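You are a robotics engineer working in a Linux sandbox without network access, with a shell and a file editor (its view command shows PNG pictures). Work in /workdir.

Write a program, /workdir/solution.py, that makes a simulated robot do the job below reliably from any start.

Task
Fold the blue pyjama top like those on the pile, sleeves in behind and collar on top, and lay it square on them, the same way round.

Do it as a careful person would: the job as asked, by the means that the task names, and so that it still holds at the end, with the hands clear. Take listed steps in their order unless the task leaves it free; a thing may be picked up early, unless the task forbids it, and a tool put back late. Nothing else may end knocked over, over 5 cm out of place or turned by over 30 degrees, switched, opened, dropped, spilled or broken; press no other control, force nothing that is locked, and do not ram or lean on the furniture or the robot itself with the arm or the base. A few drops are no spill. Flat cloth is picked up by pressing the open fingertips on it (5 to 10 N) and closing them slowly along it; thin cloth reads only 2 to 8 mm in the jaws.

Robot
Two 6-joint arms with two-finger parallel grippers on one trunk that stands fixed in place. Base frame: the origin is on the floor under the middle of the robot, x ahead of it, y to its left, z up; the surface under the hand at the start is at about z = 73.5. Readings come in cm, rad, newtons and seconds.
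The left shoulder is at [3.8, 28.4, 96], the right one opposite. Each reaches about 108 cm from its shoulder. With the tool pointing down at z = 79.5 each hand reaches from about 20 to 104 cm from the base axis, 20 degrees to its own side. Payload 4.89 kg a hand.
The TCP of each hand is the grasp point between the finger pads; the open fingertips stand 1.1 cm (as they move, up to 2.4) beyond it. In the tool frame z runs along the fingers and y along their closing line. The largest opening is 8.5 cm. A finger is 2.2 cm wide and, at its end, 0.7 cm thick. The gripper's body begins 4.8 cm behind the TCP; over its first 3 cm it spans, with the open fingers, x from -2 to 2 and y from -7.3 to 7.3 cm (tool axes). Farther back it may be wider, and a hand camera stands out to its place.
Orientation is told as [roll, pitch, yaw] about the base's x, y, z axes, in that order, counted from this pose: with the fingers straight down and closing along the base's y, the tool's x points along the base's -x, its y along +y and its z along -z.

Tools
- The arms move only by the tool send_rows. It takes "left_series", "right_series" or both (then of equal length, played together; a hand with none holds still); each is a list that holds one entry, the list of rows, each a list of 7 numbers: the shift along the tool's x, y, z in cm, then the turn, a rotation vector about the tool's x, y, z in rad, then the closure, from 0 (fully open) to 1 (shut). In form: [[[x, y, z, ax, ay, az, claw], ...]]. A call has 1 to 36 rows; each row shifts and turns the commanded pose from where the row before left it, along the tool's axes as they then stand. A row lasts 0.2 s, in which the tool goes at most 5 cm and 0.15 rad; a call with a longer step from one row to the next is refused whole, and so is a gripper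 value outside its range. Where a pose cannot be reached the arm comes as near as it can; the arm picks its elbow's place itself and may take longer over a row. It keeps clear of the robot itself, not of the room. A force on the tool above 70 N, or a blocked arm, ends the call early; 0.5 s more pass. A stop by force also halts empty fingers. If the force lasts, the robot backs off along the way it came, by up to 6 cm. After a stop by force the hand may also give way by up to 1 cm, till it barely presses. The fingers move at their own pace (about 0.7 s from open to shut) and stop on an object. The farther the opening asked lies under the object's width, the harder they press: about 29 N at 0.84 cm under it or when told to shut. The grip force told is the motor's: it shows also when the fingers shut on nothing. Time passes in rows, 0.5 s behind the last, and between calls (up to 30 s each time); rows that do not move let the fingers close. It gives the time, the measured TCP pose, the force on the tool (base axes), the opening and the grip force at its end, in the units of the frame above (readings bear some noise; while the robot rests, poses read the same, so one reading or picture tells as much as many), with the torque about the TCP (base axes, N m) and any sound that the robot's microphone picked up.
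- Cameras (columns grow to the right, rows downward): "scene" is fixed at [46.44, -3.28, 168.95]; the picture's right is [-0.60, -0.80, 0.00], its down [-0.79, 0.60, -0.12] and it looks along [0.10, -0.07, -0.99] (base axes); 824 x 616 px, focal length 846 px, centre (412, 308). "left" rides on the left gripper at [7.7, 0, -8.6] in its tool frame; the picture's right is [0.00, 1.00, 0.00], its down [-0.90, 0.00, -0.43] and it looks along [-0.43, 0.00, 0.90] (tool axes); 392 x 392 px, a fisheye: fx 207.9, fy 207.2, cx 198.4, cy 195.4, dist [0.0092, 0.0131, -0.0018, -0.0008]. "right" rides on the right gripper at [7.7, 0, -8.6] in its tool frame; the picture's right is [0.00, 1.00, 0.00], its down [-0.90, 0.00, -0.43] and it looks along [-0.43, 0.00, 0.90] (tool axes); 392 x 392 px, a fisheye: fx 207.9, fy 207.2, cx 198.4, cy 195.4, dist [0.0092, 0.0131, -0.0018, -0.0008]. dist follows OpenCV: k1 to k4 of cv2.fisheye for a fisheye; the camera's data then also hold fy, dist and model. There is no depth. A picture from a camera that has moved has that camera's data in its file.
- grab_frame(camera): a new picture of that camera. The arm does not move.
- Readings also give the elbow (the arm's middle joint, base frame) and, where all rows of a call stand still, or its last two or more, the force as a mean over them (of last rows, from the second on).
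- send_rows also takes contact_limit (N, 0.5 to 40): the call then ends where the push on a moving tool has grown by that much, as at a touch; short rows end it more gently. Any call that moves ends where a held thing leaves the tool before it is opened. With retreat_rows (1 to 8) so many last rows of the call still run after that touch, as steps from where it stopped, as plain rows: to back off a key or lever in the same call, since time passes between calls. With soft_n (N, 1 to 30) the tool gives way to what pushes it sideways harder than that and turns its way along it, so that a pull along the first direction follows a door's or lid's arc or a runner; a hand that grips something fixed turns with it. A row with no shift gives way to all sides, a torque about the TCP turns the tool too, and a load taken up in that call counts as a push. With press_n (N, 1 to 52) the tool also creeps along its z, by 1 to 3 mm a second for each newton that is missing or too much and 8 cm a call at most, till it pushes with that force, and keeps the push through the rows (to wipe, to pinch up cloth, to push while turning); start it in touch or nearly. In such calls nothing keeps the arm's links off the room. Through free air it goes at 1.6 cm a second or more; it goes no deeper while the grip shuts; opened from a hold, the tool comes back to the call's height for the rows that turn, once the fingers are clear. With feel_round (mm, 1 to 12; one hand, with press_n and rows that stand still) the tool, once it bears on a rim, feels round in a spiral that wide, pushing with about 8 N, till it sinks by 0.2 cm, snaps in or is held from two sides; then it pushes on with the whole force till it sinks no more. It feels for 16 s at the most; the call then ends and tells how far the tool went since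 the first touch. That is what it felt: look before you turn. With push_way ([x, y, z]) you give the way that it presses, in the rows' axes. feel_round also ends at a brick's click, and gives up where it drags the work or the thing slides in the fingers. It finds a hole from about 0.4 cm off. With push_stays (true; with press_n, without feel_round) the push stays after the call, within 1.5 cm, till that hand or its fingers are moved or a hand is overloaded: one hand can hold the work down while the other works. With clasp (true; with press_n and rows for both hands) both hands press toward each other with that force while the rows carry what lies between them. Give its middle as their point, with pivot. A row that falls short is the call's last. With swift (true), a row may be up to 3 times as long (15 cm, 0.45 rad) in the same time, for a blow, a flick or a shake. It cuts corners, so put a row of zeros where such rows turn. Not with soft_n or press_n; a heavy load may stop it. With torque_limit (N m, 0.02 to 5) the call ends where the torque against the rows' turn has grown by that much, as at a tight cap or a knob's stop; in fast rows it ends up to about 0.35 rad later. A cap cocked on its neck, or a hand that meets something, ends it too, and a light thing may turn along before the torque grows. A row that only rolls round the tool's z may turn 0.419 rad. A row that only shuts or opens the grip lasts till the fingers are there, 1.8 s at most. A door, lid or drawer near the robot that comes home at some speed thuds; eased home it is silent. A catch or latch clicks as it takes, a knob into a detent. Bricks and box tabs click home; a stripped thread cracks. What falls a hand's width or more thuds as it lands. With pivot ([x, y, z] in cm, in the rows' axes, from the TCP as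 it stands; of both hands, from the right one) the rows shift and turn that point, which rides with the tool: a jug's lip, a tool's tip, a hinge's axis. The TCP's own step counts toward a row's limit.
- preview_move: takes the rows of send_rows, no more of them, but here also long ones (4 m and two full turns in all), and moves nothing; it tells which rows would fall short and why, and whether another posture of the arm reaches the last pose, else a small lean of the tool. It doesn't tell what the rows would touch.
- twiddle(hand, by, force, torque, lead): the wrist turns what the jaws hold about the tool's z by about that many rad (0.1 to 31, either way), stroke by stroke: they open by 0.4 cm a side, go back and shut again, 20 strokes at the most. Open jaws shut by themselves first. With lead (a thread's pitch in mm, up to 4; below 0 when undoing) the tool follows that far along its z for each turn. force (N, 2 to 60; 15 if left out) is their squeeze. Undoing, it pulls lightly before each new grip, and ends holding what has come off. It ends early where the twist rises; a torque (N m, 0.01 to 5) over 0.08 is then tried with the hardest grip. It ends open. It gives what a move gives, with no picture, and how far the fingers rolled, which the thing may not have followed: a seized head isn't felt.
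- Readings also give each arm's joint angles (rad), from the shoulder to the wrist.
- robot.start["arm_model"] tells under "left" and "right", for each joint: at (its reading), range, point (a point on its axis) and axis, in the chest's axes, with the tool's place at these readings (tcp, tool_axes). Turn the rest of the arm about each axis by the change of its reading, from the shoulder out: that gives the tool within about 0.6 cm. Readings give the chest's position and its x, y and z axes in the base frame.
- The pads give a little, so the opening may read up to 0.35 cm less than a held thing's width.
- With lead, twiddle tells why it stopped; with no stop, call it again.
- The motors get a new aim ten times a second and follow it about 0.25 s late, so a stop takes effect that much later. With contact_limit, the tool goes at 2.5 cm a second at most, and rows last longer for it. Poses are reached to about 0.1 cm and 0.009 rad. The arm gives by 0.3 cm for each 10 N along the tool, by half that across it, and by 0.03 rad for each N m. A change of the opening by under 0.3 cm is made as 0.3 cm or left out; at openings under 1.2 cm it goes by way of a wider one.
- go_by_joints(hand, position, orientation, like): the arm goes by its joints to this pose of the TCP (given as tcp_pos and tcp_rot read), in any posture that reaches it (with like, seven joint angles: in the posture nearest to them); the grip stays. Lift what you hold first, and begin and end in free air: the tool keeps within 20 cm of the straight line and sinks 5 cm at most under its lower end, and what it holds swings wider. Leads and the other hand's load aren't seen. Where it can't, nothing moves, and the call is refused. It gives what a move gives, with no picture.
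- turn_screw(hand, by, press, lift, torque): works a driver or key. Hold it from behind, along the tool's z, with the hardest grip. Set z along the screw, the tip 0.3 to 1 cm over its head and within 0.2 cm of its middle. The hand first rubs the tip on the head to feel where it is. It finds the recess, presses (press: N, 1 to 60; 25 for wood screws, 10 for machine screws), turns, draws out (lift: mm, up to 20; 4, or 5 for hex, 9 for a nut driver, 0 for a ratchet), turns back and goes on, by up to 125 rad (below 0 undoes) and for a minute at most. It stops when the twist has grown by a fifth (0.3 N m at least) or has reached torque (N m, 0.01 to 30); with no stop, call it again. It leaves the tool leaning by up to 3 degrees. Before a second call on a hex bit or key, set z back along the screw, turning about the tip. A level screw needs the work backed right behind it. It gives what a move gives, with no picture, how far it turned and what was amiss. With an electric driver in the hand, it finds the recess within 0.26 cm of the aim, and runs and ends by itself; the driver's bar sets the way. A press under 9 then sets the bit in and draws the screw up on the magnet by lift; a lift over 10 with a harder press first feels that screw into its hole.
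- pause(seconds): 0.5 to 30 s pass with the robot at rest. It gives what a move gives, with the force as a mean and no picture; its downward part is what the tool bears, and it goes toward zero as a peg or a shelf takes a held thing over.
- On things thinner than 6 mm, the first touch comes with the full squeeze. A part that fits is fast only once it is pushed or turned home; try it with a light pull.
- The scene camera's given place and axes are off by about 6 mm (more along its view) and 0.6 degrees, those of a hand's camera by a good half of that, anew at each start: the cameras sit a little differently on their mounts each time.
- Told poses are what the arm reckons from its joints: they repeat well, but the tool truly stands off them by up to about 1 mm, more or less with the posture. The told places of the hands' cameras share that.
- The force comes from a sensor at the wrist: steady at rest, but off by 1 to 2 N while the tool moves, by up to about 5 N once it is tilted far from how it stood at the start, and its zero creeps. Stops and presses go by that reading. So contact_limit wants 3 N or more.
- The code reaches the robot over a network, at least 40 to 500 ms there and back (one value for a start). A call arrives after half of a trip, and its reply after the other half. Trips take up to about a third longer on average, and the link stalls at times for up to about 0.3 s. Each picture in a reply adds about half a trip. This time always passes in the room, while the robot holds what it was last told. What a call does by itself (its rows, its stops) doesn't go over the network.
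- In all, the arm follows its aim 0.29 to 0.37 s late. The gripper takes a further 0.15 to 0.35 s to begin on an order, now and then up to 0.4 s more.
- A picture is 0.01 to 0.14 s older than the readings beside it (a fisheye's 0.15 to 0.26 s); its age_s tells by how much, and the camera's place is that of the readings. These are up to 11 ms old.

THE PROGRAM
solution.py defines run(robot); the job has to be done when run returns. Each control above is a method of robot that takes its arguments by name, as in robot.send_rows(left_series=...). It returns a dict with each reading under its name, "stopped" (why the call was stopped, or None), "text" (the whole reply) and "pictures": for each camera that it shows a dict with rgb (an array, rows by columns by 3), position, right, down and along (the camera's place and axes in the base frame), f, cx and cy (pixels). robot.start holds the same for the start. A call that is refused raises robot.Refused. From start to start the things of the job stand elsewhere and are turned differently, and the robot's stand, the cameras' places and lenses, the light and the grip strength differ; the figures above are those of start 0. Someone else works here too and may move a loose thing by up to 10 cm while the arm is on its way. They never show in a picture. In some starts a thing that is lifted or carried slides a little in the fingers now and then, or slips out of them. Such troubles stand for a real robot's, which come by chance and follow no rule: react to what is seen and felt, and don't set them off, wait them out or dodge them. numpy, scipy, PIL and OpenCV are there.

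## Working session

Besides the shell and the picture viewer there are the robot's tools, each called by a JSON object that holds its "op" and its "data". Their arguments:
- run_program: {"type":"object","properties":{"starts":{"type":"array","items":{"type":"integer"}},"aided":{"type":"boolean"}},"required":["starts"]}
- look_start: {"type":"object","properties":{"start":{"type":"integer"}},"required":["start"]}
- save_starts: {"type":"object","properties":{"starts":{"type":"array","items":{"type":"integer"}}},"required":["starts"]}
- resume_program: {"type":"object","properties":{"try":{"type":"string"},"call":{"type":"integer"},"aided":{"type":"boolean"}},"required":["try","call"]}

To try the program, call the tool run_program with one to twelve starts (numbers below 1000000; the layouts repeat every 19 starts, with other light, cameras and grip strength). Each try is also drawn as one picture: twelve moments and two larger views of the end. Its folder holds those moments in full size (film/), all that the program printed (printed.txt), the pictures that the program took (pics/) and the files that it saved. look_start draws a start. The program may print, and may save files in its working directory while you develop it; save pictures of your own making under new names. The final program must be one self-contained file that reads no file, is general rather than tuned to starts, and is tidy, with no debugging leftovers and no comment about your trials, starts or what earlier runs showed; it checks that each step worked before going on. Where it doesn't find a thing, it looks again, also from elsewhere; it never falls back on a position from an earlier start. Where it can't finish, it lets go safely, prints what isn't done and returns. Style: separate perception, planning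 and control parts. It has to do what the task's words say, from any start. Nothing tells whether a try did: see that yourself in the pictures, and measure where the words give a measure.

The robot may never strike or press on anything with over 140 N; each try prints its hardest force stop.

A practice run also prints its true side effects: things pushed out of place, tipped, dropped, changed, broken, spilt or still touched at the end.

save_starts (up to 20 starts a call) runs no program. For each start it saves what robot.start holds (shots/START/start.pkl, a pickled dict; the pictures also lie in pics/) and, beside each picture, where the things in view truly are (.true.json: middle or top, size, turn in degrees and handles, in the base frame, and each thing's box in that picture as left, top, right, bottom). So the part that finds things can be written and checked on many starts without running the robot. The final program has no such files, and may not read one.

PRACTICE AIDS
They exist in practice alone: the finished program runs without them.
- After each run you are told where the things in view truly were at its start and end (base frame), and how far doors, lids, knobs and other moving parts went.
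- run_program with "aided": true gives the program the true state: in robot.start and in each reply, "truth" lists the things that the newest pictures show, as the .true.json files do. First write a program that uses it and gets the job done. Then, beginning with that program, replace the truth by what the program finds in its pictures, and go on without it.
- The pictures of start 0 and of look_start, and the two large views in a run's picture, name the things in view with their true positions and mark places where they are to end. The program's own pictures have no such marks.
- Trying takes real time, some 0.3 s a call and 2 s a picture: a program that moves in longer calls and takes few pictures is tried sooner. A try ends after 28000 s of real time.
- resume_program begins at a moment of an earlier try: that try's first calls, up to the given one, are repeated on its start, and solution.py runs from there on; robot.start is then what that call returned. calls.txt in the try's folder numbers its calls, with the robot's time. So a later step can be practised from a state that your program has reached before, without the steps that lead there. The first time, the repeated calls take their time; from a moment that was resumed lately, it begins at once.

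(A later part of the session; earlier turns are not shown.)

```bash
cd /workdir; ls runs; wc -l dev/*.py; cat dev/e6.py
```

```text
002_start13
003_start13
003_start2
003_start3
003_start9
004_start11
004_start12
004_start13
004_start14
004_start2
004_start3
004_start5
004_start9
005_start10
005_start13
005_start14
005_start17
005_start2
005_start6
006_start0
006_start12
007_start13
008_start6
  186 dev/a_geom.py
  115 dev/b_see.py
  135 dev/base.py
  103 dev/c_plan.py
  140 dev/d_ctl.py
   27 dev/devhead.py
  196 dev/e6.py
   19 dev/fake.py
   20 dev/ortho.py
   16 dev/sheet.py
   16 dev/t2.py
   18 dev/t3.py
  991 total

NEAR = {0: 39, 1: 29, 2: 29, 3: 29, 4: 24, 5: 34, 6: 19, 7: 29, 9: 24, 10: 19, 11: 34, 12: 39, 13: 29, 14: 19, 16: 29, 17: 39}
PILE = {13: (50.5, -65.3, -4), 2: (49.4, -60.1, 23), 6: (39.9, -67, 2), 14: (41.6, -55.1, 21), 9: (56.1, -63.2, -18), 11: (63.2, -69.3, 1), 5: (53.1, -62, 3), 3: (50.8, -61, 2), 1: (45.9, -68.9, -9), 16: (53.2, -64.1, -14)}
X, Y = np.array([1.0, 0]), np.array([0, 1.0])
Z0 = np.zeros(2)
G = TABLE_Z + TIP


def arc(p, q, z0, z1, lean, k=0.8, n=4, hmin=2.5):
    r = distance(p, q) / 2
    return [((p + q) / 2 + (p - q) / 2 * np.cos(t), z0 + (z1 - z0) * t / np.pi + max(k * r, hmin) * np.sin(t), 0.0, unit(q - p) * lean * t / np.pi)
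            for t in np.linspace(0, np.pi, n + 1)[1:]]


class Exp:
    def __init__(s, robot):
        s.robot = robot
        s.room = Room(robot.start)
        s.A = Arms(robot, s.room)
        s.near = NEAR[START % 19]
        s.pile = PILE[START % 19]
        s.idle = {h: s.A.parked(h) for h in HANDS}

    def look(s, c, tag, h=40, z=TABLE_Z + 0.3):
        s.A.travel(dict(right=pose((c[0] + 3, c[1]), TABLE_Z + h, gap=JAW), left=s.A.parked("left")), settle=2)
        r = s.robot.grab_frame(camera="right")
        v = TopView(Camera(r["pictures"]["right"]), z)
        sh = min((Shape(b) for b in blobs(v.cloth, 100)), key=lambda b: distance(b.centre, c))
        t = truth(r)
        print("VIEW", tag, "area %.0f" % sh.area, [{k: x[k] for k in ("own_corners", "neck", "top_z", "lies_open", "corners")} for x in t])
        s.v, s.c, s.tag = v, c, tag
        SAVE(tag, v, c)
        return sh

    def do(s, strokes, hands=HANDS, stretch=False, marks=(), opening=2.6):
        SAVE(s.tag, s.v, s.c, [k.spot for k in strokes] + list(marks)) if hasattr(s, "v") else None
        t0 = time.process_time()
        f = s.room.assign(strokes, s.idle, hands)
        if f is None:
            raise Trouble("no plan")
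        print("PLAN cost %.2f cpu %.1f" % (f[0], time.process_time() - t0))
        plan = f[1]
        s.A.pinch(plan)
        paths = {h: p[1:] for h, (_, p) in plan.items()}
        if stretch:
            s.A.carry({h: p[:stretch] for h, p in paths.items()}, step=4.8)
            d = unit((s.A.aim["left"] - s.A.aim["right"])[:2]); more = 0
            while True:
                pull = (s.A.force("right") - s.A.force("left"))[:2] @ d / 2
                if pull > 2.2 or more > 11:
                    break
                e = 2.6 if pull < 1 else 1.3
                more += e
                s.A.carry({h: [changed(s.A.aim[h], xy=s.A.aim[h][:2] + sg * d * e / 2)] for h, sg in zip(HANDS, (1, -1))})
            print("STRETCH", more, pull)
            paths = {h: [changed(q, xy=q[:2] + sg * d * more / 2) for q in paths[h][stretch:]] for h, sg in zip(HANDS, (1, -1))}
        s.A.carry(paths)
        s.A.release(plan, opening)


def lay(spots, closings, width, drop, end, way, turn_to=Y, opening=3.2, leans=(Z0, Z0), sweeps=(0, 0), travel=None, zend=G + 0.8, endlean=0.5):
    """spots: left, right."""
    a, b = spots
    m0, d0 = (a + b) / 2, unit(a - b)
    turn = wrap(heading(turn_to) - heading(d0))
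    travel = travel or drop
    start = end - way * travel
    out = []
    for k, sg in enumerate((1, -1)):
        o = sg * turn_to * width / 2
        half = sg * direction(heading(d0) + turn / 2) * (distance(a, b) + width) / 4
        t = turn if width < 33 else wrap(2 * (heading(X) - heading(closings[k]))) / 2
        w = [(spots[k] + closings[k] * sweeps[k], G + 8, 0, leans[k]),
             ((m0 + start) / 2 + half, G + drop * 0.7, t / 2, Z0),
             (start - way * 2 + o, G + drop + 3, t, Z0),
             (start + way * 3 + o, G + drop - 3, t, Z0),
             (end - way * travel * 0.5 + o, G + drop * 0.42, t, way * endlean * 0.6),
             (end - way * 5 + o, zend + 2.0, t, way * endlean),
             (end + o, zend, t, way * endlean)]
        out.append(Stroke(spots[k], closings[k], w, opening, leans[k], sweeps[k]))
    return out


def run(robot):
    E = Exp(robot)
    near, y0 = E.near, -15.0 if START % 19 not in (1, 3, 16) else -20.0
    V = VARIANTS[START]
    print("VARIANT", V)
    t = truth(robot.start)[0]
    cl, cr = np.array(t["own_corners"][2][:2]), np.array(t["own_corners"][3][:2])
    F = Frame(cl, direction(heading(cl - cr) - 0.64))
    pl, pr = F.at(*V["lg"]), cr + 2.0 * F.up - 1.0 * F.across
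    E.do(lay((pl, pr), (F.up, direction(heading(F.up) + 1.0 + np.pi / 2)), 35, 33, np.array([near + 8, y0]), -X, opening=3.6, leans=(F.across * 0.3, Z0), endlean=0), stretch=3)
    c = np.array([near + 22, y0])
    sh = E.look(c, "1")
    fr, w = body_frame(sh, -X, (3, 15))
    cs = [sh.farthest(unit(-fr.up - sg * fr.across)) for sg in (1, -1)]
    d = unit(cs[0] - cs[1]); u = perp(d)
    spots = [cs[0] - d * 1.7 + u * V["inset"], cs[1] + d * 1.7 + u * V["inset"]]
    print("HEM", cs, w)
    E.do(lay(spots, (u, u), 26.5, 40, np.array([near + 39.5, y0]), X, travel=min(42, near + 39.5 - 24)))
    sh = E.look(c, "2")
    fr, w = body_frame(sh, -X)
    spots = [sh.edge(fr.at(25, sg * V["sh"]), fr.up) - fr.up * V["inset"] for sg in (-1, 1)]
    print("BODY", fr.origin, fr.up, w, fr.of(np.array(spots)), fr.of(sh.points).max(0))
    E.do(lay(spots, (-fr.up, -fr.up), 2 * V["sh"] + 0.5, 37, np.array([near + 37.5, y0]), X, travel=min(40, near + 37.5 - 24)))
    fr = None
    for sg, tag in ((-1, "3"), (1, "4")):
        sh = E.look(c, tag)
        if fr is None:
            fr, w = body_frame(sh, X)
            L = fr.of(sh.points)[:, 0].max()
            print("BODY", fr.origin, fr.up, w, L)
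        out = sg * fr.across
        loc = fr.of(sh.outline)
        e1 = sh.edge(fr.at(3.0), out)
        if V["sleeve"] == "cuff":
            up_part = sh.outline[loc[:, 0] > L - 18]
            tip = up_part[np.argmax(up_part @ unit(out + 0.3 * fr.up))]
            e2 = sh.edge(fr.at(fr.of(tip)[0] - 1.3), out)
        else:
            e2 = sh.edge(fr.at(L - 7), out)
        strokes = []
        for e in (e1, e2):
            p = e - out * V["inset"]
            inner = p - out * 1.6
            tt, ss = fr.of(inner)
            q = fr.at(tt, sg * (2 * 9.5 + 0.2) - ss)
            strokes.append(Stroke(p, -out, arc(inner, q, G + 0.3, G + 0.9, V["lean"]), sweep=1.6))
        E.do(strokes)
    sh = E.look(c, "5")
    fr, w = body_frame(sh, X, (3, 34))
    L = fr.of(sh.points)[:, 0].max()
    print("STRIP", fr.origin, fr.up, w, L)
    strokes = []
    way = -fr.up if V["half"] == "collar" else fr.up
    fold = L - 21.5
    for sg in (1, -1):
        e = sh.edge(fr.at(L / 2, sg * (w / 2 - 2.2)), -way)
        p = e + way * V["inset"]
        inner = p + way * 1.6
        tt, ss = fr.of(inner)
        q = fr.at(2 * fold - tt + (way @ fr.up) * -0.5, ss)
        strokes.append(Stroke(p, way, arc(inner, q, G + 0.5, G + 1.8, V["lean"], n=6), sweep=1.6, depth=0.3))
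    E.do(strokes)
    c = fr.at(fold + (-11 if V["half"] == "collar" else 11))
    sh = E.look(c, "6", h=30, z=TABLE_Z + 1.2)
    E.A.travel({"right": E.A.parked("right")}); E.A.picture("scene")
    P = Frame(E.pile[:2], direction(np.radians(E.pile[2])))
    H = G + 4.2
    if V["carry"] in ("hang", "slide"):
        inward = way
        e = sh.edge(sh.centre, -inward)
        p = e + inward * 1.6
        end = P.at(-11.45 + 1.6)
        turn = wrap(heading(P.up) - heading(inward))
        if V["half"] == "collar":
            turn = turn - 2 * np.pi if turn > 0 else turn
        else:
            turn -= np.pi
        if V["carry"] == "hang":
            w_ = [(p + inward * 6, G + 12, 0, Z0), (p + inward * 14, G + 27, 0, Z0), ((p + P.at(12)) / 2, H + 26, turn / 2, Z0), (P.at(14), H + 25, turn, Z0),
                  (P.at(11), H + 20, turn, Z0), (P.at(1), H + 9, turn, -P.up * 0.4), (end + P.up * 3, H + 3.5, turn, -P.up * 0.6), (end, H + 1.3, turn, -P.up * 0.6)]
        else:
            a, b = p - inward * 10, P.at(16)
            cen = (a + b) / 2; r = distance(a, b) / 2; d = unit(a - b)
            w_ = [(p - inward * 4, G + 3, 0, -inward * 0.5), (a, G + 6, 0, -inward * 0.5)]
            for f in (0.2, 0.4, 0.6, 0.8, 1.0):
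                hd = direction(heading(-inward) + turn * f)
                w_.append((cen + d * r * np.cos(np.pi * f) + X * 14 * np.sin(np.pi * f), G + 6 + 7 * f, turn * f, hd * 0.4))
            w_ += [(P.at(4), H + 7, turn, -P.up * 0.6), (end + P.up * 3, H + 3, turn, -P.up * 0.6), (end, H + 1.3, turn, -P.up * 0.6)]
        E.do([Stroke(p, inward, w_, opening=5.0, depth=0.8)], hands=("right",), opening=3.5)
    else:
        flip = V["carry"] == "page"
        inward = -Y if flip else Y
        inward = fr.across * np.sign(fr.across @ inward)
        p = sh.edge(sh.centre, -inward) + inward * 1.6
        end = P.at(0, -9.45 + 1.6)
        turn = wrap(heading(P.up) - heading(fr.up))
        go = -P.across
        if flip:
            w_ = [(p + inward * 5, G + 10, 0, Z0), (p + inward * 14, G + 23, 0, Z0), (P.at(0, 14), H + 22, turn, Z0), (P.at(0, 9), H + 16, turn, Z0), (P.at(0, 0), H + 7, turn, go * 0.4)]
        else:
            w_ = [(p - inward * 4, G + 3, 0, go * 0.5), (P.at(0, 16), G + 10, turn, go * 0.5), (P.at(0, 5), H + 7, turn, go * 0.6)]
        w_ += [(end - go * 3, H + 3, turn, go * 0.6), (end, H + 1.3, turn, go * 0.6)]
        E.do([Stroke(p, inward, w_, opening=5.0, depth=0.8)], hands=("right",), opening=3.5)
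    E.look(P.origin, "7", h=30, z=TABLE_Z + 5.5)
    SAVE("7", E.v, P.origin, [P.at(np.array([-1, -1, 1, 1]) * 11.45, np.array([-1, 1, 1, -1]) * 9.45)])


def var(**k):
    return {**dict(lg=(-1.8, 0.8), inset=1.0, sh=12.5, sleeve="cuff", lean=0.6, half="collar", carry="hang"), **k}


VARIANTS = {13: var(), 2: var(carry="slide", lg=(-1.2, 0.8)), 9: var(half="hem", sh=14), 5: var(half="hem", carry="page", sleeve="shoulder"),
            3: var(carry="side", inset=0.5, lg=(-1.2, 1.3)), 1: var(carry="slide", sleeve="shoulder", inset=1.5), 11: var(half="hem", inset=0.5, lg=(-2, 1.3)), 16: var(carry="side", sh=10, lg=(-1.0, 0.3))}
```

```bash
cd /workdir/dev; cat a_geom.py b_see.py
```

```text
"""Folds a pyjama top like those on its pile and lays it on them.

Lengths are in cm and angles in rad, in the robot's base frame.
"""
import itertools

import cv2
import numpy as np
from scipy import ndimage, optimize
from scipy.spatial.transform import Rotation

HANDS = ("left", "right")
TABLE_Z = 73.5
TIP = 2.4                   # how far the shut fingertips stand beyond the TCP
JAW = 8.5                   # largest opening


class Trouble(Exception):
    """A step did not work out."""


# --------------------------------------------------------------------------- geometry

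def unit(v):
    return np.asarray(v, float) / max(np.linalg.norm(v), 1e-9)


def perp(v):
    return np.array([-v[1], v[0]])


def heading(v):
    return float(np.arctan2(v[1], v[0]))


def direction(angle):
    return np.array([np.cos(angle), np.sin(angle)])


def wrap(angle):
    return (angle + np.pi) % (2 * np.pi) - np.pi


def distance(a, b):
    return float(np.linalg.norm(np.asarray(a, float) - b))


def other(hand):
    return HANDS[1 - HANDS.index(hand)]


def pose(xy, z, yaw=0.0, lean=(0.0, 0.0), gap=0.0):
    """A hand's pose: place, yaw, the way and angle that its wrist leans, and its opening."""
    return np.array([xy[0], xy[1], z, yaw, lean[0], lean[1], gap], float)


def changed(p, xy=None, z=None, yaw=None, lean=None, gap=None):
    q = np.array(p, float)
    for where, value in ((slice(0, 2), xy), (2, z), (3, yaw), (slice(4, 6), lean), (6, gap)):
        if value is not None:
            q[where] = value
    return q


def tool_axes(poses):
    """The tool's axes as matrix columns, for one pose or for rows of poses."""
    p = np.asarray(poses, float)
    zero = np.zeros_like(p[..., 0])
    lean = Rotation.from_rotvec(np.stack([-p[..., 5], p[..., 4], zero], -1))
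    spin = Rotation.from_rotvec(np.stack([zero, zero, p[..., 3]], -1))
    return (lean * spin).as_matrix() * [-1.0, 1.0, -1.0]


def densify(paths, step=4.8, turn=0.14):
    """Cuts the hands' equally long lists of poses into short steps, without the first poses."""
    rows = {hand: [] for hand in paths}
    for i in range(1, len(next(iter(paths.values())))):
        count = 1
        for path in paths.values():
            d = path[i] - path[i - 1]
            swing = np.hypot(d[3], np.hypot(d[4], d[5])) * 1.04
            count = max(count, int(np.ceil(np.linalg.norm(d[:3]) / step)), int(np.ceil(swing / turn)))
        for hand, path in paths.items():
            rows[hand] += [path[i - 1] + (path[i] - path[i - 1]) * (k + 1) / count for k in range(count)]
    return {hand: np.array(r) for hand, r in rows.items()}


class Camera:
    """One picture with its pinhole or fisheye model; `mount` corrects the camera's seat."""

    def __init__(self, data, mount=None):
        self.data = data
        self.rgb = np.asarray(data["rgb"])
        self.pos = np.array(data["position"], float)
        self.axes = np.array([data["right"], data["down"], data["along"]], float).T
        if mount is not None:
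            self.pos = self.pos + self.axes @ mount[:3]
            self.axes = self.axes @ Rotation.from_rotvec(mount[3:]).as_matrix()
        self.focal = np.array([data["f"], data.get("fy", data["f"])], float)
        self.centre = np.array([data["cx"], data["cy"]], float) - 0.5
        self.dist = np.array(data["dist"], float) if data.get("model") == "fisheye" else None

    def _bend(self, angle):
        a2, k = np.minimum(angle, 1.5) ** 2, self.dist
        return 1 + a2 * (k[0] + a2 * (k[1] + a2 * (k[2] + a2 * k[3])))

    def project(self, points):
        q = (np.asarray(points, float) - self.pos) @ self.axes
        if self.dist is None:
            return q[..., :2] / np.maximum(q[..., 2:], 1e-3) * self.focal + self.centre
        radius = np.maximum(np.hypot(q[..., 0], q[..., 1]), 1e-9)
        angle = np.arctan2(radius, q[..., 2])
        return q[..., :2] * (angle * self._bend(angle) / radius)[..., None] * self.focal + self.centre

    def on_plane(self, pixels, z):
        m = (np.asarray(pixels, float) - self.centre) / self.focal
        if self.dist is None:
            ray = np.concatenate([m, np.ones_like(m[..., :1])], -1)
        else:
            bent = angle = np.maximum(np.linalg.norm(m, axis=-1), 1e-9)
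            for _ in range(8):
                angle = bent / self._bend(angle)
            ray = np.concatenate([m * (np.sin(angle) / bent)[..., None], np.cos(angle)[..., None]], -1)
        ray = ray @ self.axes.T
        return self.pos + ray * ((z - self.pos[2]) / ray[..., 2])[..., None]


class ArmModel:
    """Where an arm's links lie for given poses of its hand, with the elbow up."""

    RADII = np.array([6.5, 7.5, 4.8, 4.3, 4.3, 4.3, 2.4, 1.4, 2.6])

    def __init__(self, start, hand):
        model = start["arm_model"][hand]
        origin = np.array(start["chest position"], float)
        joints, axes = np.array(model["point"], float) + origin, np.array(model["axis"], float)
        side = axes[1]
        self.base = joints[0]
        self.upper, self.fore = (np.linalg.norm(v - (v @ side) * side)
                                 for v in (joints[3] - joints[0], joints[4] - joints[3]))
        self.offsets = [(joints[i] - joints[0]) @ side for i in (1, 3, 5)]
        self.link = abs((joints[6] - joints[5]) @ axes[5])
        self.tool = abs((np.array(model["tcp"]) + origin - joints[5]) @ axes[6])

    def links(self, poses):
        """Returns the room left in the joints (cm, below 0 if none) and both ends of each link."""
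        poses = np.atleast_2d(poses)
        tcp, axes = poses[:, :3], tool_axes(poses)
        x, y, z = axes[..., 0], axes[..., 1], axes[..., 2]
        wrist = tcp - self.tool * z
        v = wrist - self.base
        azimuth = np.arctan2(v[:, 1], v[:, 0]) - np.arcsin(np.clip(self.offsets[2] / np.hypot(v[:, 0], v[:, 1]), -1, 1))
        out = np.stack([np.cos(azimuth), np.sin(azimuth), 0 * azimuth], -1)
        side = np.stack([-out[:, 1], out[:, 0], out[:, 2]], -1)
        fifth = np.cross(z, side)
        fifth /= np.linalg.norm(fifth, axis=1, keepdims=True)
        knuckle = wrist - self.link * fifth
        ahead, above = ((knuckle - self.base) * out).sum(1), knuckle[:, 2] - self.base[2]
        span = np.hypot(ahead, above)
        rise = np.arctan2(above, ahead) + np.arccos(
            np.clip((span ** 2 + self.upper ** 2 - self.fore ** 2) / (2 * span * self.upper), -1, 1))
        elbow = self.base + self.upper * (np.cos(rise)[:, None] * out + np.sin(rise)[:, None] * [0, 0, 1.0])
        spin = np.arctan2((np.cross(x, fifth) * -z).sum(1), -(x * fifth).sum(1))
        spin = poses[:, 3] - azimuth + wrap(spin - poses[:, 3] + azimuth)
        room = np.min([self.upper + self.fore - 1.2 - span, ahead - 14, 25 * (2.85 - np.abs(spin)),
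                       30 * (0.9 - np.abs((z * side).sum(1)))], axis=0)
        inward = side * np.sign(self.offsets[2])
        fore_end = knuckle + side * (self.offsets[1] - self.offsets[2])
        inner, outer = elbow + side * self.offsets[0], elbow + side * self.offsets[1]
        half = 2.5 + poses[:, 6:] / 3
        ends = [(self.base + side * self.offsets[0], inner), (inner + 2 * inward, outer), (outer, fore_end),
                (fore_end - 2 * inward, knuckle), (knuckle - 2.5 * fifth, wrist), (wrist - 2.5 * z, tcp - 9 * z),
                (tcp - 4.5 * z - half * y, tcp - 4.5 * z + half * y), (tcp + z - 2 * y, tcp + z + 2 * y),
                (tcp - 10 * z, tcp - 8.8 * z + 8 * x)]
        return room, np.stack([e[0] for e in ends], 1), np.stack([e[1] for e in ends], 1)


def link_gap(one, two):
    """The least distance between two arms' links, for each pair of poses."""
    points = one[1][:, :, None] + (one[2] - one[1])[:, :, None] * np.linspace(0, 1, 9)[:, None]
    along = (two[2] - two[1])[:, None, None]
    v = points[:, :, :, None] - two[1][:, None, None]
    share = np.clip((v * along).sum(-1) / (along * along).sum(-1), 0, 1)
    gaps = np.linalg.norm(v - share[..., None] * along, axis=-1).min(2)
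    return (gaps - ArmModel.RADII[:, None] - ArmModel.RADII).min((1, 2))


# --------------------------------------------------------------------------- perception

CELL = 0.2
GRID_ORIGIN = np.array([6.0, -124.0])
GRID_SHAPE = (570, 880)


def to_cells(xy):
    return (np.asarray(xy, float)[..., :2] - GRID_ORIGIN) / CELL


def to_xy(cells):
    return np.asarray(cells, float) * CELL + GRID_ORIGIN


def disc(radius):
    size = 2 * int(round(radius / CELL)) + 1
    return cv2.getStructuringElement(cv2.MORPH_ELLIPSE, (size, size))


def grown(mask, by):
    operation = cv2.dilate if by > 0 else cv2.erode
    return operation(mask.astype(np.uint8), disc(abs(by))) > 0


def filled(polygon):
    mask = np.zeros(GRID_SHAPE, np.uint8)
    cv2.fillPoly(mask, [np.round(to_cells(polygon)[:, ::-1] * 16).astype(np.int32)], 1, shift=4)
    return mask > 0


def blobs(mask, least):
    """The connected parts of at least `least` square cm, the largest first."""
    count, labels, stats, _ = cv2.connectedComponentsWithStats(mask.astype(np.uint8))
    order = 1 + np.argsort(-stats[1:count, cv2.CC_STAT_AREA])
    return [labels == i for i in order if stats[i, cv2.CC_STAT_AREA] * CELL ** 2 >= least]


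class TopView:
    """A picture redrawn as seen from straight above, true to scale at the height z."""

    def __init__(self, camera, z=TABLE_Z + 0.3):
        self.camera, self.z = camera, z
        xy = to_xy(np.moveaxis(np.indices(GRID_SHAPE), 0, -1))
        uv = camera.project(np.dstack([xy, np.full(GRID_SHAPE, z)])).astype(np.float32)
        u, v = uv[..., 0], uv[..., 1]
        height, width = camera.rgb.shape[:2]
        self.seen = (u > 1) & (v > 1) & (u < width - 2) & (v < height - 2)
        if camera.dist is not None:
            off_u, off_v = np.moveaxis((uv - camera.centre) / camera.focal, -1, 0)
            clear_of_fingers = (off_v < 0.13) | ((np.abs(off_u) < 0.28) & (off_v < 0.55))
            self.seen &= (np.hypot(off_u, off_v) < 1.03) & clear_of_fingers
        self.image = cv2.remap(camera.rgb, u, v, cv2.INTER_CUBIC)
        r, g, b = np.moveaxis(cv2.GaussianBlur(self.image.astype(np.float32), (0, 0), 0.8), -1, 0)
        self.blue = self.seen & (b - r > 0.15 * (b + r) + 4) & (b - g > 0.08 * (b + g))
        self.warmth = (r + g - 2 * b) / (r + g + b + 15)
        self.light = (r + g + b) / 3
        self.cloth = ndimage.binary_fill_holes(cv2.morphologyEx(self.blue.astype(np.uint8), cv2.MORPH_OPEN, disc(0.2)))


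class Shape:
    """The outline of a piece of cloth on the table."""

    def __init__(self, mask):
        self.mask = mask
        self.points = to_xy(np.argwhere(mask))
        self.area = len(self.points) * CELL ** 2
        self.centre = self.points.mean(0)
        contours = cv2.findContours(mask.astype(np.uint8), cv2.RETR_EXTERNAL, cv2.CHAIN_APPROX_NONE)[0]
        self.outline = to_xy(max(contours, key=len)[:, 0, ::-1])

    def covers(self, xy):
        cells = np.moveaxis(to_cells(xy), -1, 0)
        return ndimage.map_coordinates(self.mask.astype(np.uint8), cells.reshape(2, -1), order=0).reshape(cells.shape[1:]) > 0

    def farthest(self, way):
        return self.outline[np.argmax(self.outline @ way)]

    def edge(self, start, way, limit=45.0):
        """The last point of the cloth on the line from `start` along `way`."""
        line = start + np.arange(0, limit, CELL / 2)[:, None] * way
        inside = np.flatnonzero(self.covers(line))
        return line[inside[-1]] if len(inside) else np.array(start, float)


class Frame:
    """Axes of a garment: `up` runs from its hem to its collar, `across` to the left of that."""

    def __init__(self, origin, up):
        self.origin, self.up = np.array(origin[:2], float), unit(up)
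        self.across = perp(self.up)

    def at(self, along, across=0.0):
        return self.origin + np.multiply.outer(along, self.up) + np.multiply.outer(across, self.across)

    def of(self, xy):
        return (np.asarray(xy)[..., :2] - self.origin) @ np.array([self.up, self.across]).T


def body_frame(shape, up, span=(3.0, 19.0)):
    """Axes with their origin in the middle of the hem, from the two sides of the lower body."""
    frame = Frame(shape.centre, up)
    for _ in range(3):
        local = frame.of(shape.points)
        hem = np.percentile(local[:, 0], 1.0)
        stations = hem + np.arange(*span, 1.0)
        sides = np.array([np.percentile(local[np.abs(local[:, 0] - t) < 0.5, 1], [0, 100]) for t in stations])
        slope, offset = np.polyfit(stations, sides.mean(1), 1)
        frame = Frame(frame.at(hem, offset + slope * hem), frame.up + slope * frame.across)
    local = frame.of(shape.points)
    middle = local[np.abs(local[:, 1]) < 7]
    hem = np.percentile(middle[:, 0], 0.7) - 0.2
    return Frame(frame.at(hem), frame.up), float(np.median(sides[:, 1] - sides[:, 0]))
```

```bash
cd /workdir/dev; cat c_plan.py d_ctl.py devhead.py mk.sh sheet.py
```

```text
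# --------------------------------------------------------------------------- planning

class Stroke:
    """What one hand is to do with one place of the cloth.

    The fingers close along `closing` round `spot`. Each way point is (xy, z, turn, lean): the turn since
    the pinch, and the lean of the wrist that suits the cloth best.
    """

    def __init__(self, spot, closing, way, opening=3.2, lean=(0.0, 0.0), sweep=0.0, depth=0.0):
        self.spot, self.closing, self.opening = np.array(spot[:2], float), unit(closing), opening
        self.lean, self.sweep, self.depth = np.array(lean, float), sweep, depth
        self.way = [(self.spot + self.closing * sweep, TABLE_Z + TIP + 0.3 + depth, 0.0, lean)] + list(way)


class Room:
    """Checks poses against the arms' reach, each other and the furniture, and picks hands and leans."""

    LEANS = np.array([[0.0, 0.0]] + [r * direction(a) for r, n in ((0.25, 8), (0.5, 12), (0.75, 12))
                                     for a in np.arange(n) * 2 * np.pi / n])
    TILTS = np.array([0.0, 0.15, -0.15, 0.3, -0.3, 0.45, -0.45, 0.6, -0.6])

    def __init__(self, start):
        self.arms = {hand: ArmModel(start, hand) for hand in HANDS}
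        self.boxes = [((0, -200, 0), (200, 200, TABLE_Z))]

    def _free(self, hand, poses):
        links = self.arms[hand].links(poses)
        body = np.arange(len(ArmModel.RADII)) != 7
        points = links[1][:, body, None] + (links[2] - links[1])[:, body, None] * np.linspace(0, 1, 5)[:, None]
        room = links[0]
        for low, high in self.boxes:
            outside = np.maximum(np.array(low) - points, points - np.array(high))
            gap = np.linalg.norm(np.maximum(outside, 0), axis=-1) + np.minimum(outside.max(-1), 0)
            room = np.minimum(room, (gap.min(2) - ArmModel.RADII[body]).min(1) - 1.0)
        return room, links

    def margin(self, paths):
        """The least room, in cm, along both hands' lists of poses; below 0 the move cannot be made."""
        rows = densify(paths, step=4.0, turn=0.25) if len(paths["left"]) > 1 else paths
        (a, one), (b, two) = (self._free(hand, np.array(rows[hand])) for hand in HANDS)
        return float(min(a.min(), b.min(), link_gap(one, two).min() - 2.5))

    def _options(self, hand, stroke, yaw, index):
        """The poses that may serve at one way point, with their costs and the arm's links."""
        xy, z, turn, wish = stroke.way[index]
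        leans = np.outer(self.TILTS, perp(stroke.closing)) if index == 0 else np.vstack([wish, self.LEANS])
        poses = np.array([pose(xy, z, yaw + turn, lean) for lean in leans])
        if z < TABLE_Z + 9:
            slant = np.linalg.norm(leans, axis=1)
            poses[:, :2] += TIP * np.sinc(slant / np.pi)[:, None] * leans
            poses[:, 2] -= TIP * (1 - np.cos(slant)) - 0.9 * np.sin(slant)
        room, links = self._free(hand, changed_gap(poses, stroke.opening))
        cost = ((leans - wish) ** 2).sum(1) + shortage(room)
        best = np.argsort(cost)[:16]
        return poses[best], cost[best], [part[best] for part in links]

    def _cheapest(self, job, idle):
        """The best leans along the way for hands with given strokes and yaws, by dynamic programming."""
        total, trails, before = None, None, None
        for index in range(len(next(iter(job.values()))[0].way)):
            (lp, lc, ll), (rp, rc, rl) = (
                self._options(hand, *job[hand], index) if hand in job
                else (idle[hand][None], np.zeros(1), self.arms[hand].links(idle[hand])) for hand in HANDS)
            i, j = np.indices((len(lp), len(rp))).reshape(2, -1)
            cost = lc[i] + rc[j] + shortage(link_gap([a[i] for a in ll], [a[j] for a in rl]) - 2.5)
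            leans = np.hstack([lp[i, 4:6], rp[j, 4:6]])
            if total is None:
                total, trails = cost, [[pair] for pair in zip(lp[i], rp[j])]
            else:
                steps = total + 0.5 * ((leans[:, None] - before) ** 2).sum(-1)
                total = cost + steps.min(1)
                trails = [trails[k] + [pair] for k, pair in zip(steps.argmin(1), zip(lp[i], rp[j]))]
            before = leans
        trail = trails[int(total.argmin())]
        return float(total.min()), {hand: [pair[k] for pair in trail] for k, hand in enumerate(HANDS)}

    def assign(self, strokes, idle, hands=HANDS):
        """Returns (cost, {hand: (stroke, poses)}) for the best way to do the strokes together, or None."""
        found = []
        for order in itertools.permutations(hands, len(strokes)):
            choices = []
            for hand, stroke in zip(order, strokes):
                yaws = heading(stroke.closing) + np.pi * (np.arange(-2, 2) + 0.5)
                costs = [sum(self._options(hand, stroke, yaw, i)[1][0] for i in range(len(stroke.way))) for yaw in yaws]
                choices.append([(stroke, yaws[k]) for k in np.argsort(costs)[:2] if costs[k] < 30])
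            for choice in itertools.product(*choices):
                cost, paths = self._cheapest(dict(zip(order, choice)), idle)
                cost += 0.01 * sum(abs(yaw) for _, yaw in choice)
                if self.margin(paths) > 0:
                    found.append((cost, {hand: (stroke, paths[hand]) for hand, stroke in zip(order, strokes)}))
        return min(found, key=lambda f: f[0]) if found else None


def changed_gap(poses, gap):
    return np.column_stack([poses[:, :6], np.full(len(poses), gap)])


def shortage(room):
    """A cost that is nil with 3 cm of room or more, and steep with none."""
    return 0.04 * np.maximum(3.0 - room, 0) ** 2 + 30.0 * np.maximum(0.5 - room, 0)


# --------------------------------------------------------------------------- control

class Slipped(Trouble):
    """The cloth is not, or no longer, in a hand."""


class Arms:
    """Moves both hands along poses and pinches cloth."""

    def __init__(self, robot, room):
        self.robot, self.room = robot, room
        self.reading = robot.start
        self.aim = {}
        for hand in HANDS:
            self.aim[hand] = pose((0, 0), 0, gap=min(self.opening(hand), JAW))
            self.aim[hand] = self.measured(hand)
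        self.mount = {"left": None, "right": None, "scene": None}

    def measured(self, hand):
        axes = Rotation.from_euler("xyz", self.reading[hand + "_tcp_rot"]).as_matrix()
        lean = unit(axes[:2, 2]) * np.arccos(np.clip(axes[2, 2], -1, 1))
        upright = Rotation.from_rotvec([lean[1], -lean[0], 0]).as_matrix() @ axes
        yaw = self.aim[hand][3] + wrap(heading(upright[:2, 0]) - self.aim[hand][3])
        place = self.reading[hand + "_tcp_pos"]
        return pose(place, place[2], yaw, lean, self.aim[hand][6])

    def opening(self, hand):
        return float(self.reading[hand + "_finger_gap"])

    def force(self, hand):
        return np.array(self.reading.get(hand + "_mean force", self.reading[hand + "_force"]), float)

    def picture(self, name):
        return Camera(self.robot.grab_frame(camera=name)["pictures"][name], self.mount[name])

    def _send(self, rows, **options):
        """Plays rows of poses in one call and tells whether the hands got to the last ones."""
        series = {}
        for hand, poses in rows.items():
            chain = np.vstack([self.aim[hand], poses])
            axes = tool_axes(chain)
            shifts = np.einsum("nij,ni->nj", axes[:-1], np.diff(chain[:, :3], axis=0))
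            turns = Rotation.from_matrix(axes[:-1].transpose(0, 2, 1) @ axes[1:]).as_rotvec()
            closure = np.clip(1 - chain[1:, 6:] / JAW, 0, 1)
            series[hand + "_series"] = [np.hstack([shifts, turns, closure]).tolist()]
        self.reading = self.robot.send_rows(**series, **options)
        arrived = not self.reading["stopped"]
        for hand, poses in rows.items():
            self.aim[hand] = poses[-1].copy()
            actual = self.measured(hand)
            there = distance(actual[:3], poses[-1][:3]) < 0.8 and distance(actual[3:6], poses[-1][3:6]) < 0.1
            arrived &= there
            if not there or self.reading["stopped"] or options or self.force(hand)[2] < 3:
                self.aim[hand] = actual
        LOG(self, rows, arrived, options)
        return arrived

    def follow(self, paths, step=4.8, settle=0, **options):
        """Moves the given hands through their lists of poses; tells whether they got to the end."""
        rows = densify({hand: [self.aim[hand]] + list(path) for hand, path in paths.items()}, step)
        rows = {hand: np.vstack([r] + [r[-1]] * settle) for hand, r in rows.items()}
        count = len(next(iter(rows.values())))
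        return all(self._send({hand: r[i:i + 36] for hand, r in rows.items()}, **options) for i in range(0, count, 36))

    def travel(self, goals, settle=0):
        """Takes empty hands to their goals over everything on the table, one after the other if need be."""
        now = self.aim
        goals = {**now, **goals}
        lifted = {h: changed(now[h], z=max(now[h][2], TABLE_Z + 17)) for h in HANDS}
        above = {h: changed(goals[h], z=max(goals[h][2], TABLE_Z + 17)) for h in HANDS}
        aside = {h: self.parked(h) for h in HANDS}
        stages = {"now": lifted, "goal": above, "aside": aside}
        routes = ([], [("goal", "now")], [("now", "goal")], [("aside", "now"), ("aside", "goal")],
                  [("now", "aside"), ("goal", "aside")], [("aside", "aside")],
                  [("aside", "now"), ("aside", "aside"), ("aside", "goal")],
                  [("now", "aside"), ("aside", "aside"), ("goal", "aside")],
                  [("aside", "now"), ("aside", "aside"), ("goal", "aside")],
                  [("now", "aside"), ("aside", "aside"), ("aside", "goal")])
        best = None
        for route in routes:
            paths = {h: [lifted[h]] + [stages[stop[k]][h] for stop in route] + [above[h]] for k, h in enumerate(HANDS)}
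            margin = self.room.margin(paths)
            if best is None or margin > best[0] + 0.3:
                best = margin, paths
            if margin > 0.5:
                break
        paths = {h: drop_repeats(best[1], goals, now)[h] for h in HANDS}
        if not self.follow(paths, settle=settle):
            raise Trouble("an arm did not get to its place")

    def parked(self, hand):
        side = 1.0 if hand == "left" else -1.0
        return pose((38.0, side * 40.0), TABLE_Z + 40, gap=JAW)

    def pinch(self, plan):
        """Presses the open fingertips on the cloth and closes them along it."""
        opened = {}
        for hand, (stroke, poses) in plan.items():
            opened[hand] = changed(poses[0], xy=poses[0][:2] - stroke.closing * stroke.sweep, gap=stroke.opening)
        idle = {hand: self.parked(hand) for hand in HANDS if hand not in plan}
        self.travel({**idle, **{hand: changed(p, z=p[2] + 0.3) for hand, p in opened.items()}})
        rows = {}
        for hand, (stroke, poses) in plan.items():
            start = changed(self.aim[hand], gap=stroke.opening)
            shut = changed(start, xy=start[:2] + stroke.closing * stroke.sweep, gap=0.0)
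            rows[hand] = np.array([start, (start + shut) / 2, shut] if any(s.sweep for s, _ in plan.values()) else [start, shut])
        self._send(rows, press_n=7.0)
        self.check_hold(plan)

    def check_hold(self, hands):
        for hand in hands:
            if self.opening(hand) < 0.1:
                raise Slipped("the %s hand holds no cloth" % hand)

    def carry(self, paths, step=4.0, settle=0):
        arrived = self.follow({h: [changed(p, gap=0.0) for p in path] for h, path in paths.items()}, step, settle)
        self.check_hold(paths)
        if not arrived:
            raise (Slipped if "left the tool" in str(self.reading["stopped"]) else Trouble)("a move with the cloth ended early")

    def release(self, hands, opening=2.6, away=(0.0, 0.0)):
        """Opens the fingers a little and draws them off the cloth along their own line."""
        self.follow({hand: [changed(self.aim[hand], gap=opening)] for hand in hands})
        paths = {}
        for hand in hands:
            p = self.aim[hand]
            back = p.copy()
            back[:3] -= 4.0 * tool_axes(p)[:, 2]
            back[:2] += away
            paths[hand] = [back, changed(back, z=max(back[2], TABLE_Z + 12))]
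        self.follow(paths, step=3.0)


def drop_repeats(paths, goals, now):
    full = {h: [now[h]] + paths[h] + [goals[h]] for h in HANDS}
    keep = [i for i in range(1, len(full["left"]))
            if any(distance(full[h][i], full[h][i - 1]) > 1e-6 for h in HANDS)] or [1]
    return {h: [full[h][i] for i in keep] for h in HANDS}


import os, builtins, time, pickle
_LOG = open("log.txt", "a")
_T0 = time.time()
def print(*a, **k):
    k.pop("flush", None)
    builtins.print(*a, **k, file=_LOG, flush=True)
START = int(os.getcwd().split("start")[-1].split("_")[0]) if "start" in os.getcwd() else -1
np.set_printoptions(precision=2, suppress=True, linewidth=200)
def LOG(arms, rows, arrived, options):
    L = arms.reading
    print("  mv t=%.1f w=%.0f n=%d" % (L["time"], time.time() - _T0, len(next(iter(rows.values())))), options or "",
          *[f"| {h[0]} {arms.measured(h)[:6]} g{L[h+'_finger_gap']} F{L[h+'_force']}" for h in rows],
          "" if arrived or options else "SHORT " + str([l for l in L["text"].split("\n") if "short" in l or "stopped" in l]))
def SAVE(tag, view, centre, marks=(), half=32):
    c = np.round(to_cells(centre)).astype(int); n = int(half / CELL)
    im = np.pad(view.image, ((n, n), (n, n), (0, 0)))[c[0]:c[0] + 2 * n, c[1]:c[1] + 2 * n]
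    im = cv2.resize(im[::-1, ::-1, ::-1], None, fx=2, fy=2, interpolation=cv2.INTER_CUBIC)
    for m in marks:
        m = np.atleast_2d(m)
        q = np.round((2 * n - 1 - (to_cells(m) - c + n))[:, ::-1] * 2).astype(np.int32)
        if len(q) == 1: cv2.circle(im, tuple(map(int, q[0])), 4, (0, 0, 255), 1)
        else: cv2.polylines(im, [q], len(q) > 2, (0, 255, 0), 1)
    cv2.imwrite(f"o_{tag}.png", im)
    pickle.dump(view.camera.data, open(f"cam_{tag}.pkl", "wb"))
def truth(r, name="blue pyjama top"):
    return [x for x in (r.get("truth") or []) if x["name"] == name]
#!/bin/bash
cd /workdir/dev; cat "$@" > /workdir/solution.py; python3 -m py_compile /workdir/solution.py && echo built
import sys, glob, cv2, numpy as np
def sheet(files, out, cols=4, w=480, labels=None):
    ims=[]
    for i,f in enumerate(files):
        a=cv2.imread(f) if isinstance(f,str) else f
        h=int(w*0.75) if any(isinstance(g,str) and 'scene' in g for g in files) else int(w*a.shape[0]/a.shape[1])
        s=min(w/a.shape[1],h/a.shape[0]); a=cv2.resize(a,None,fx=s,fy=s,interpolation=cv2.INTER_AREA if s<1 else cv2.INTER_CUBIC)
        c=np.zeros((h,w,3),np.uint8); c[:a.shape[0],:a.shape[1]]=a[:h,:w]
        lab=labels[i] if labels else (f.split('start')[-1].replace('/pics/',' ').replace('.png','') if isinstance(f,str) else '')
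        cv2.putText(c,lab,(4,16),0,0.5,(0,0,255),1,cv2.LINE_AA); ims.append(c)
    H=max(i.shape[0] for i in ims); ims=[np.pad(i,((0,H-i.shape[0]),(0,0),(0,0))) for i in ims]
    while len(ims)%cols: ims.append(ims[0]*0)
    cv2.imwrite(out,np.vstack([np.hstack(ims[i:i+cols]) for i in range(0,len(ims),cols)]))
if __name__=='__main__':
    cols,w=int(sys.argv[1]),int(sys.argv[2])
    sheet(sys.argv[3:],'/workdir/v/a.jpg',cols,w)
```

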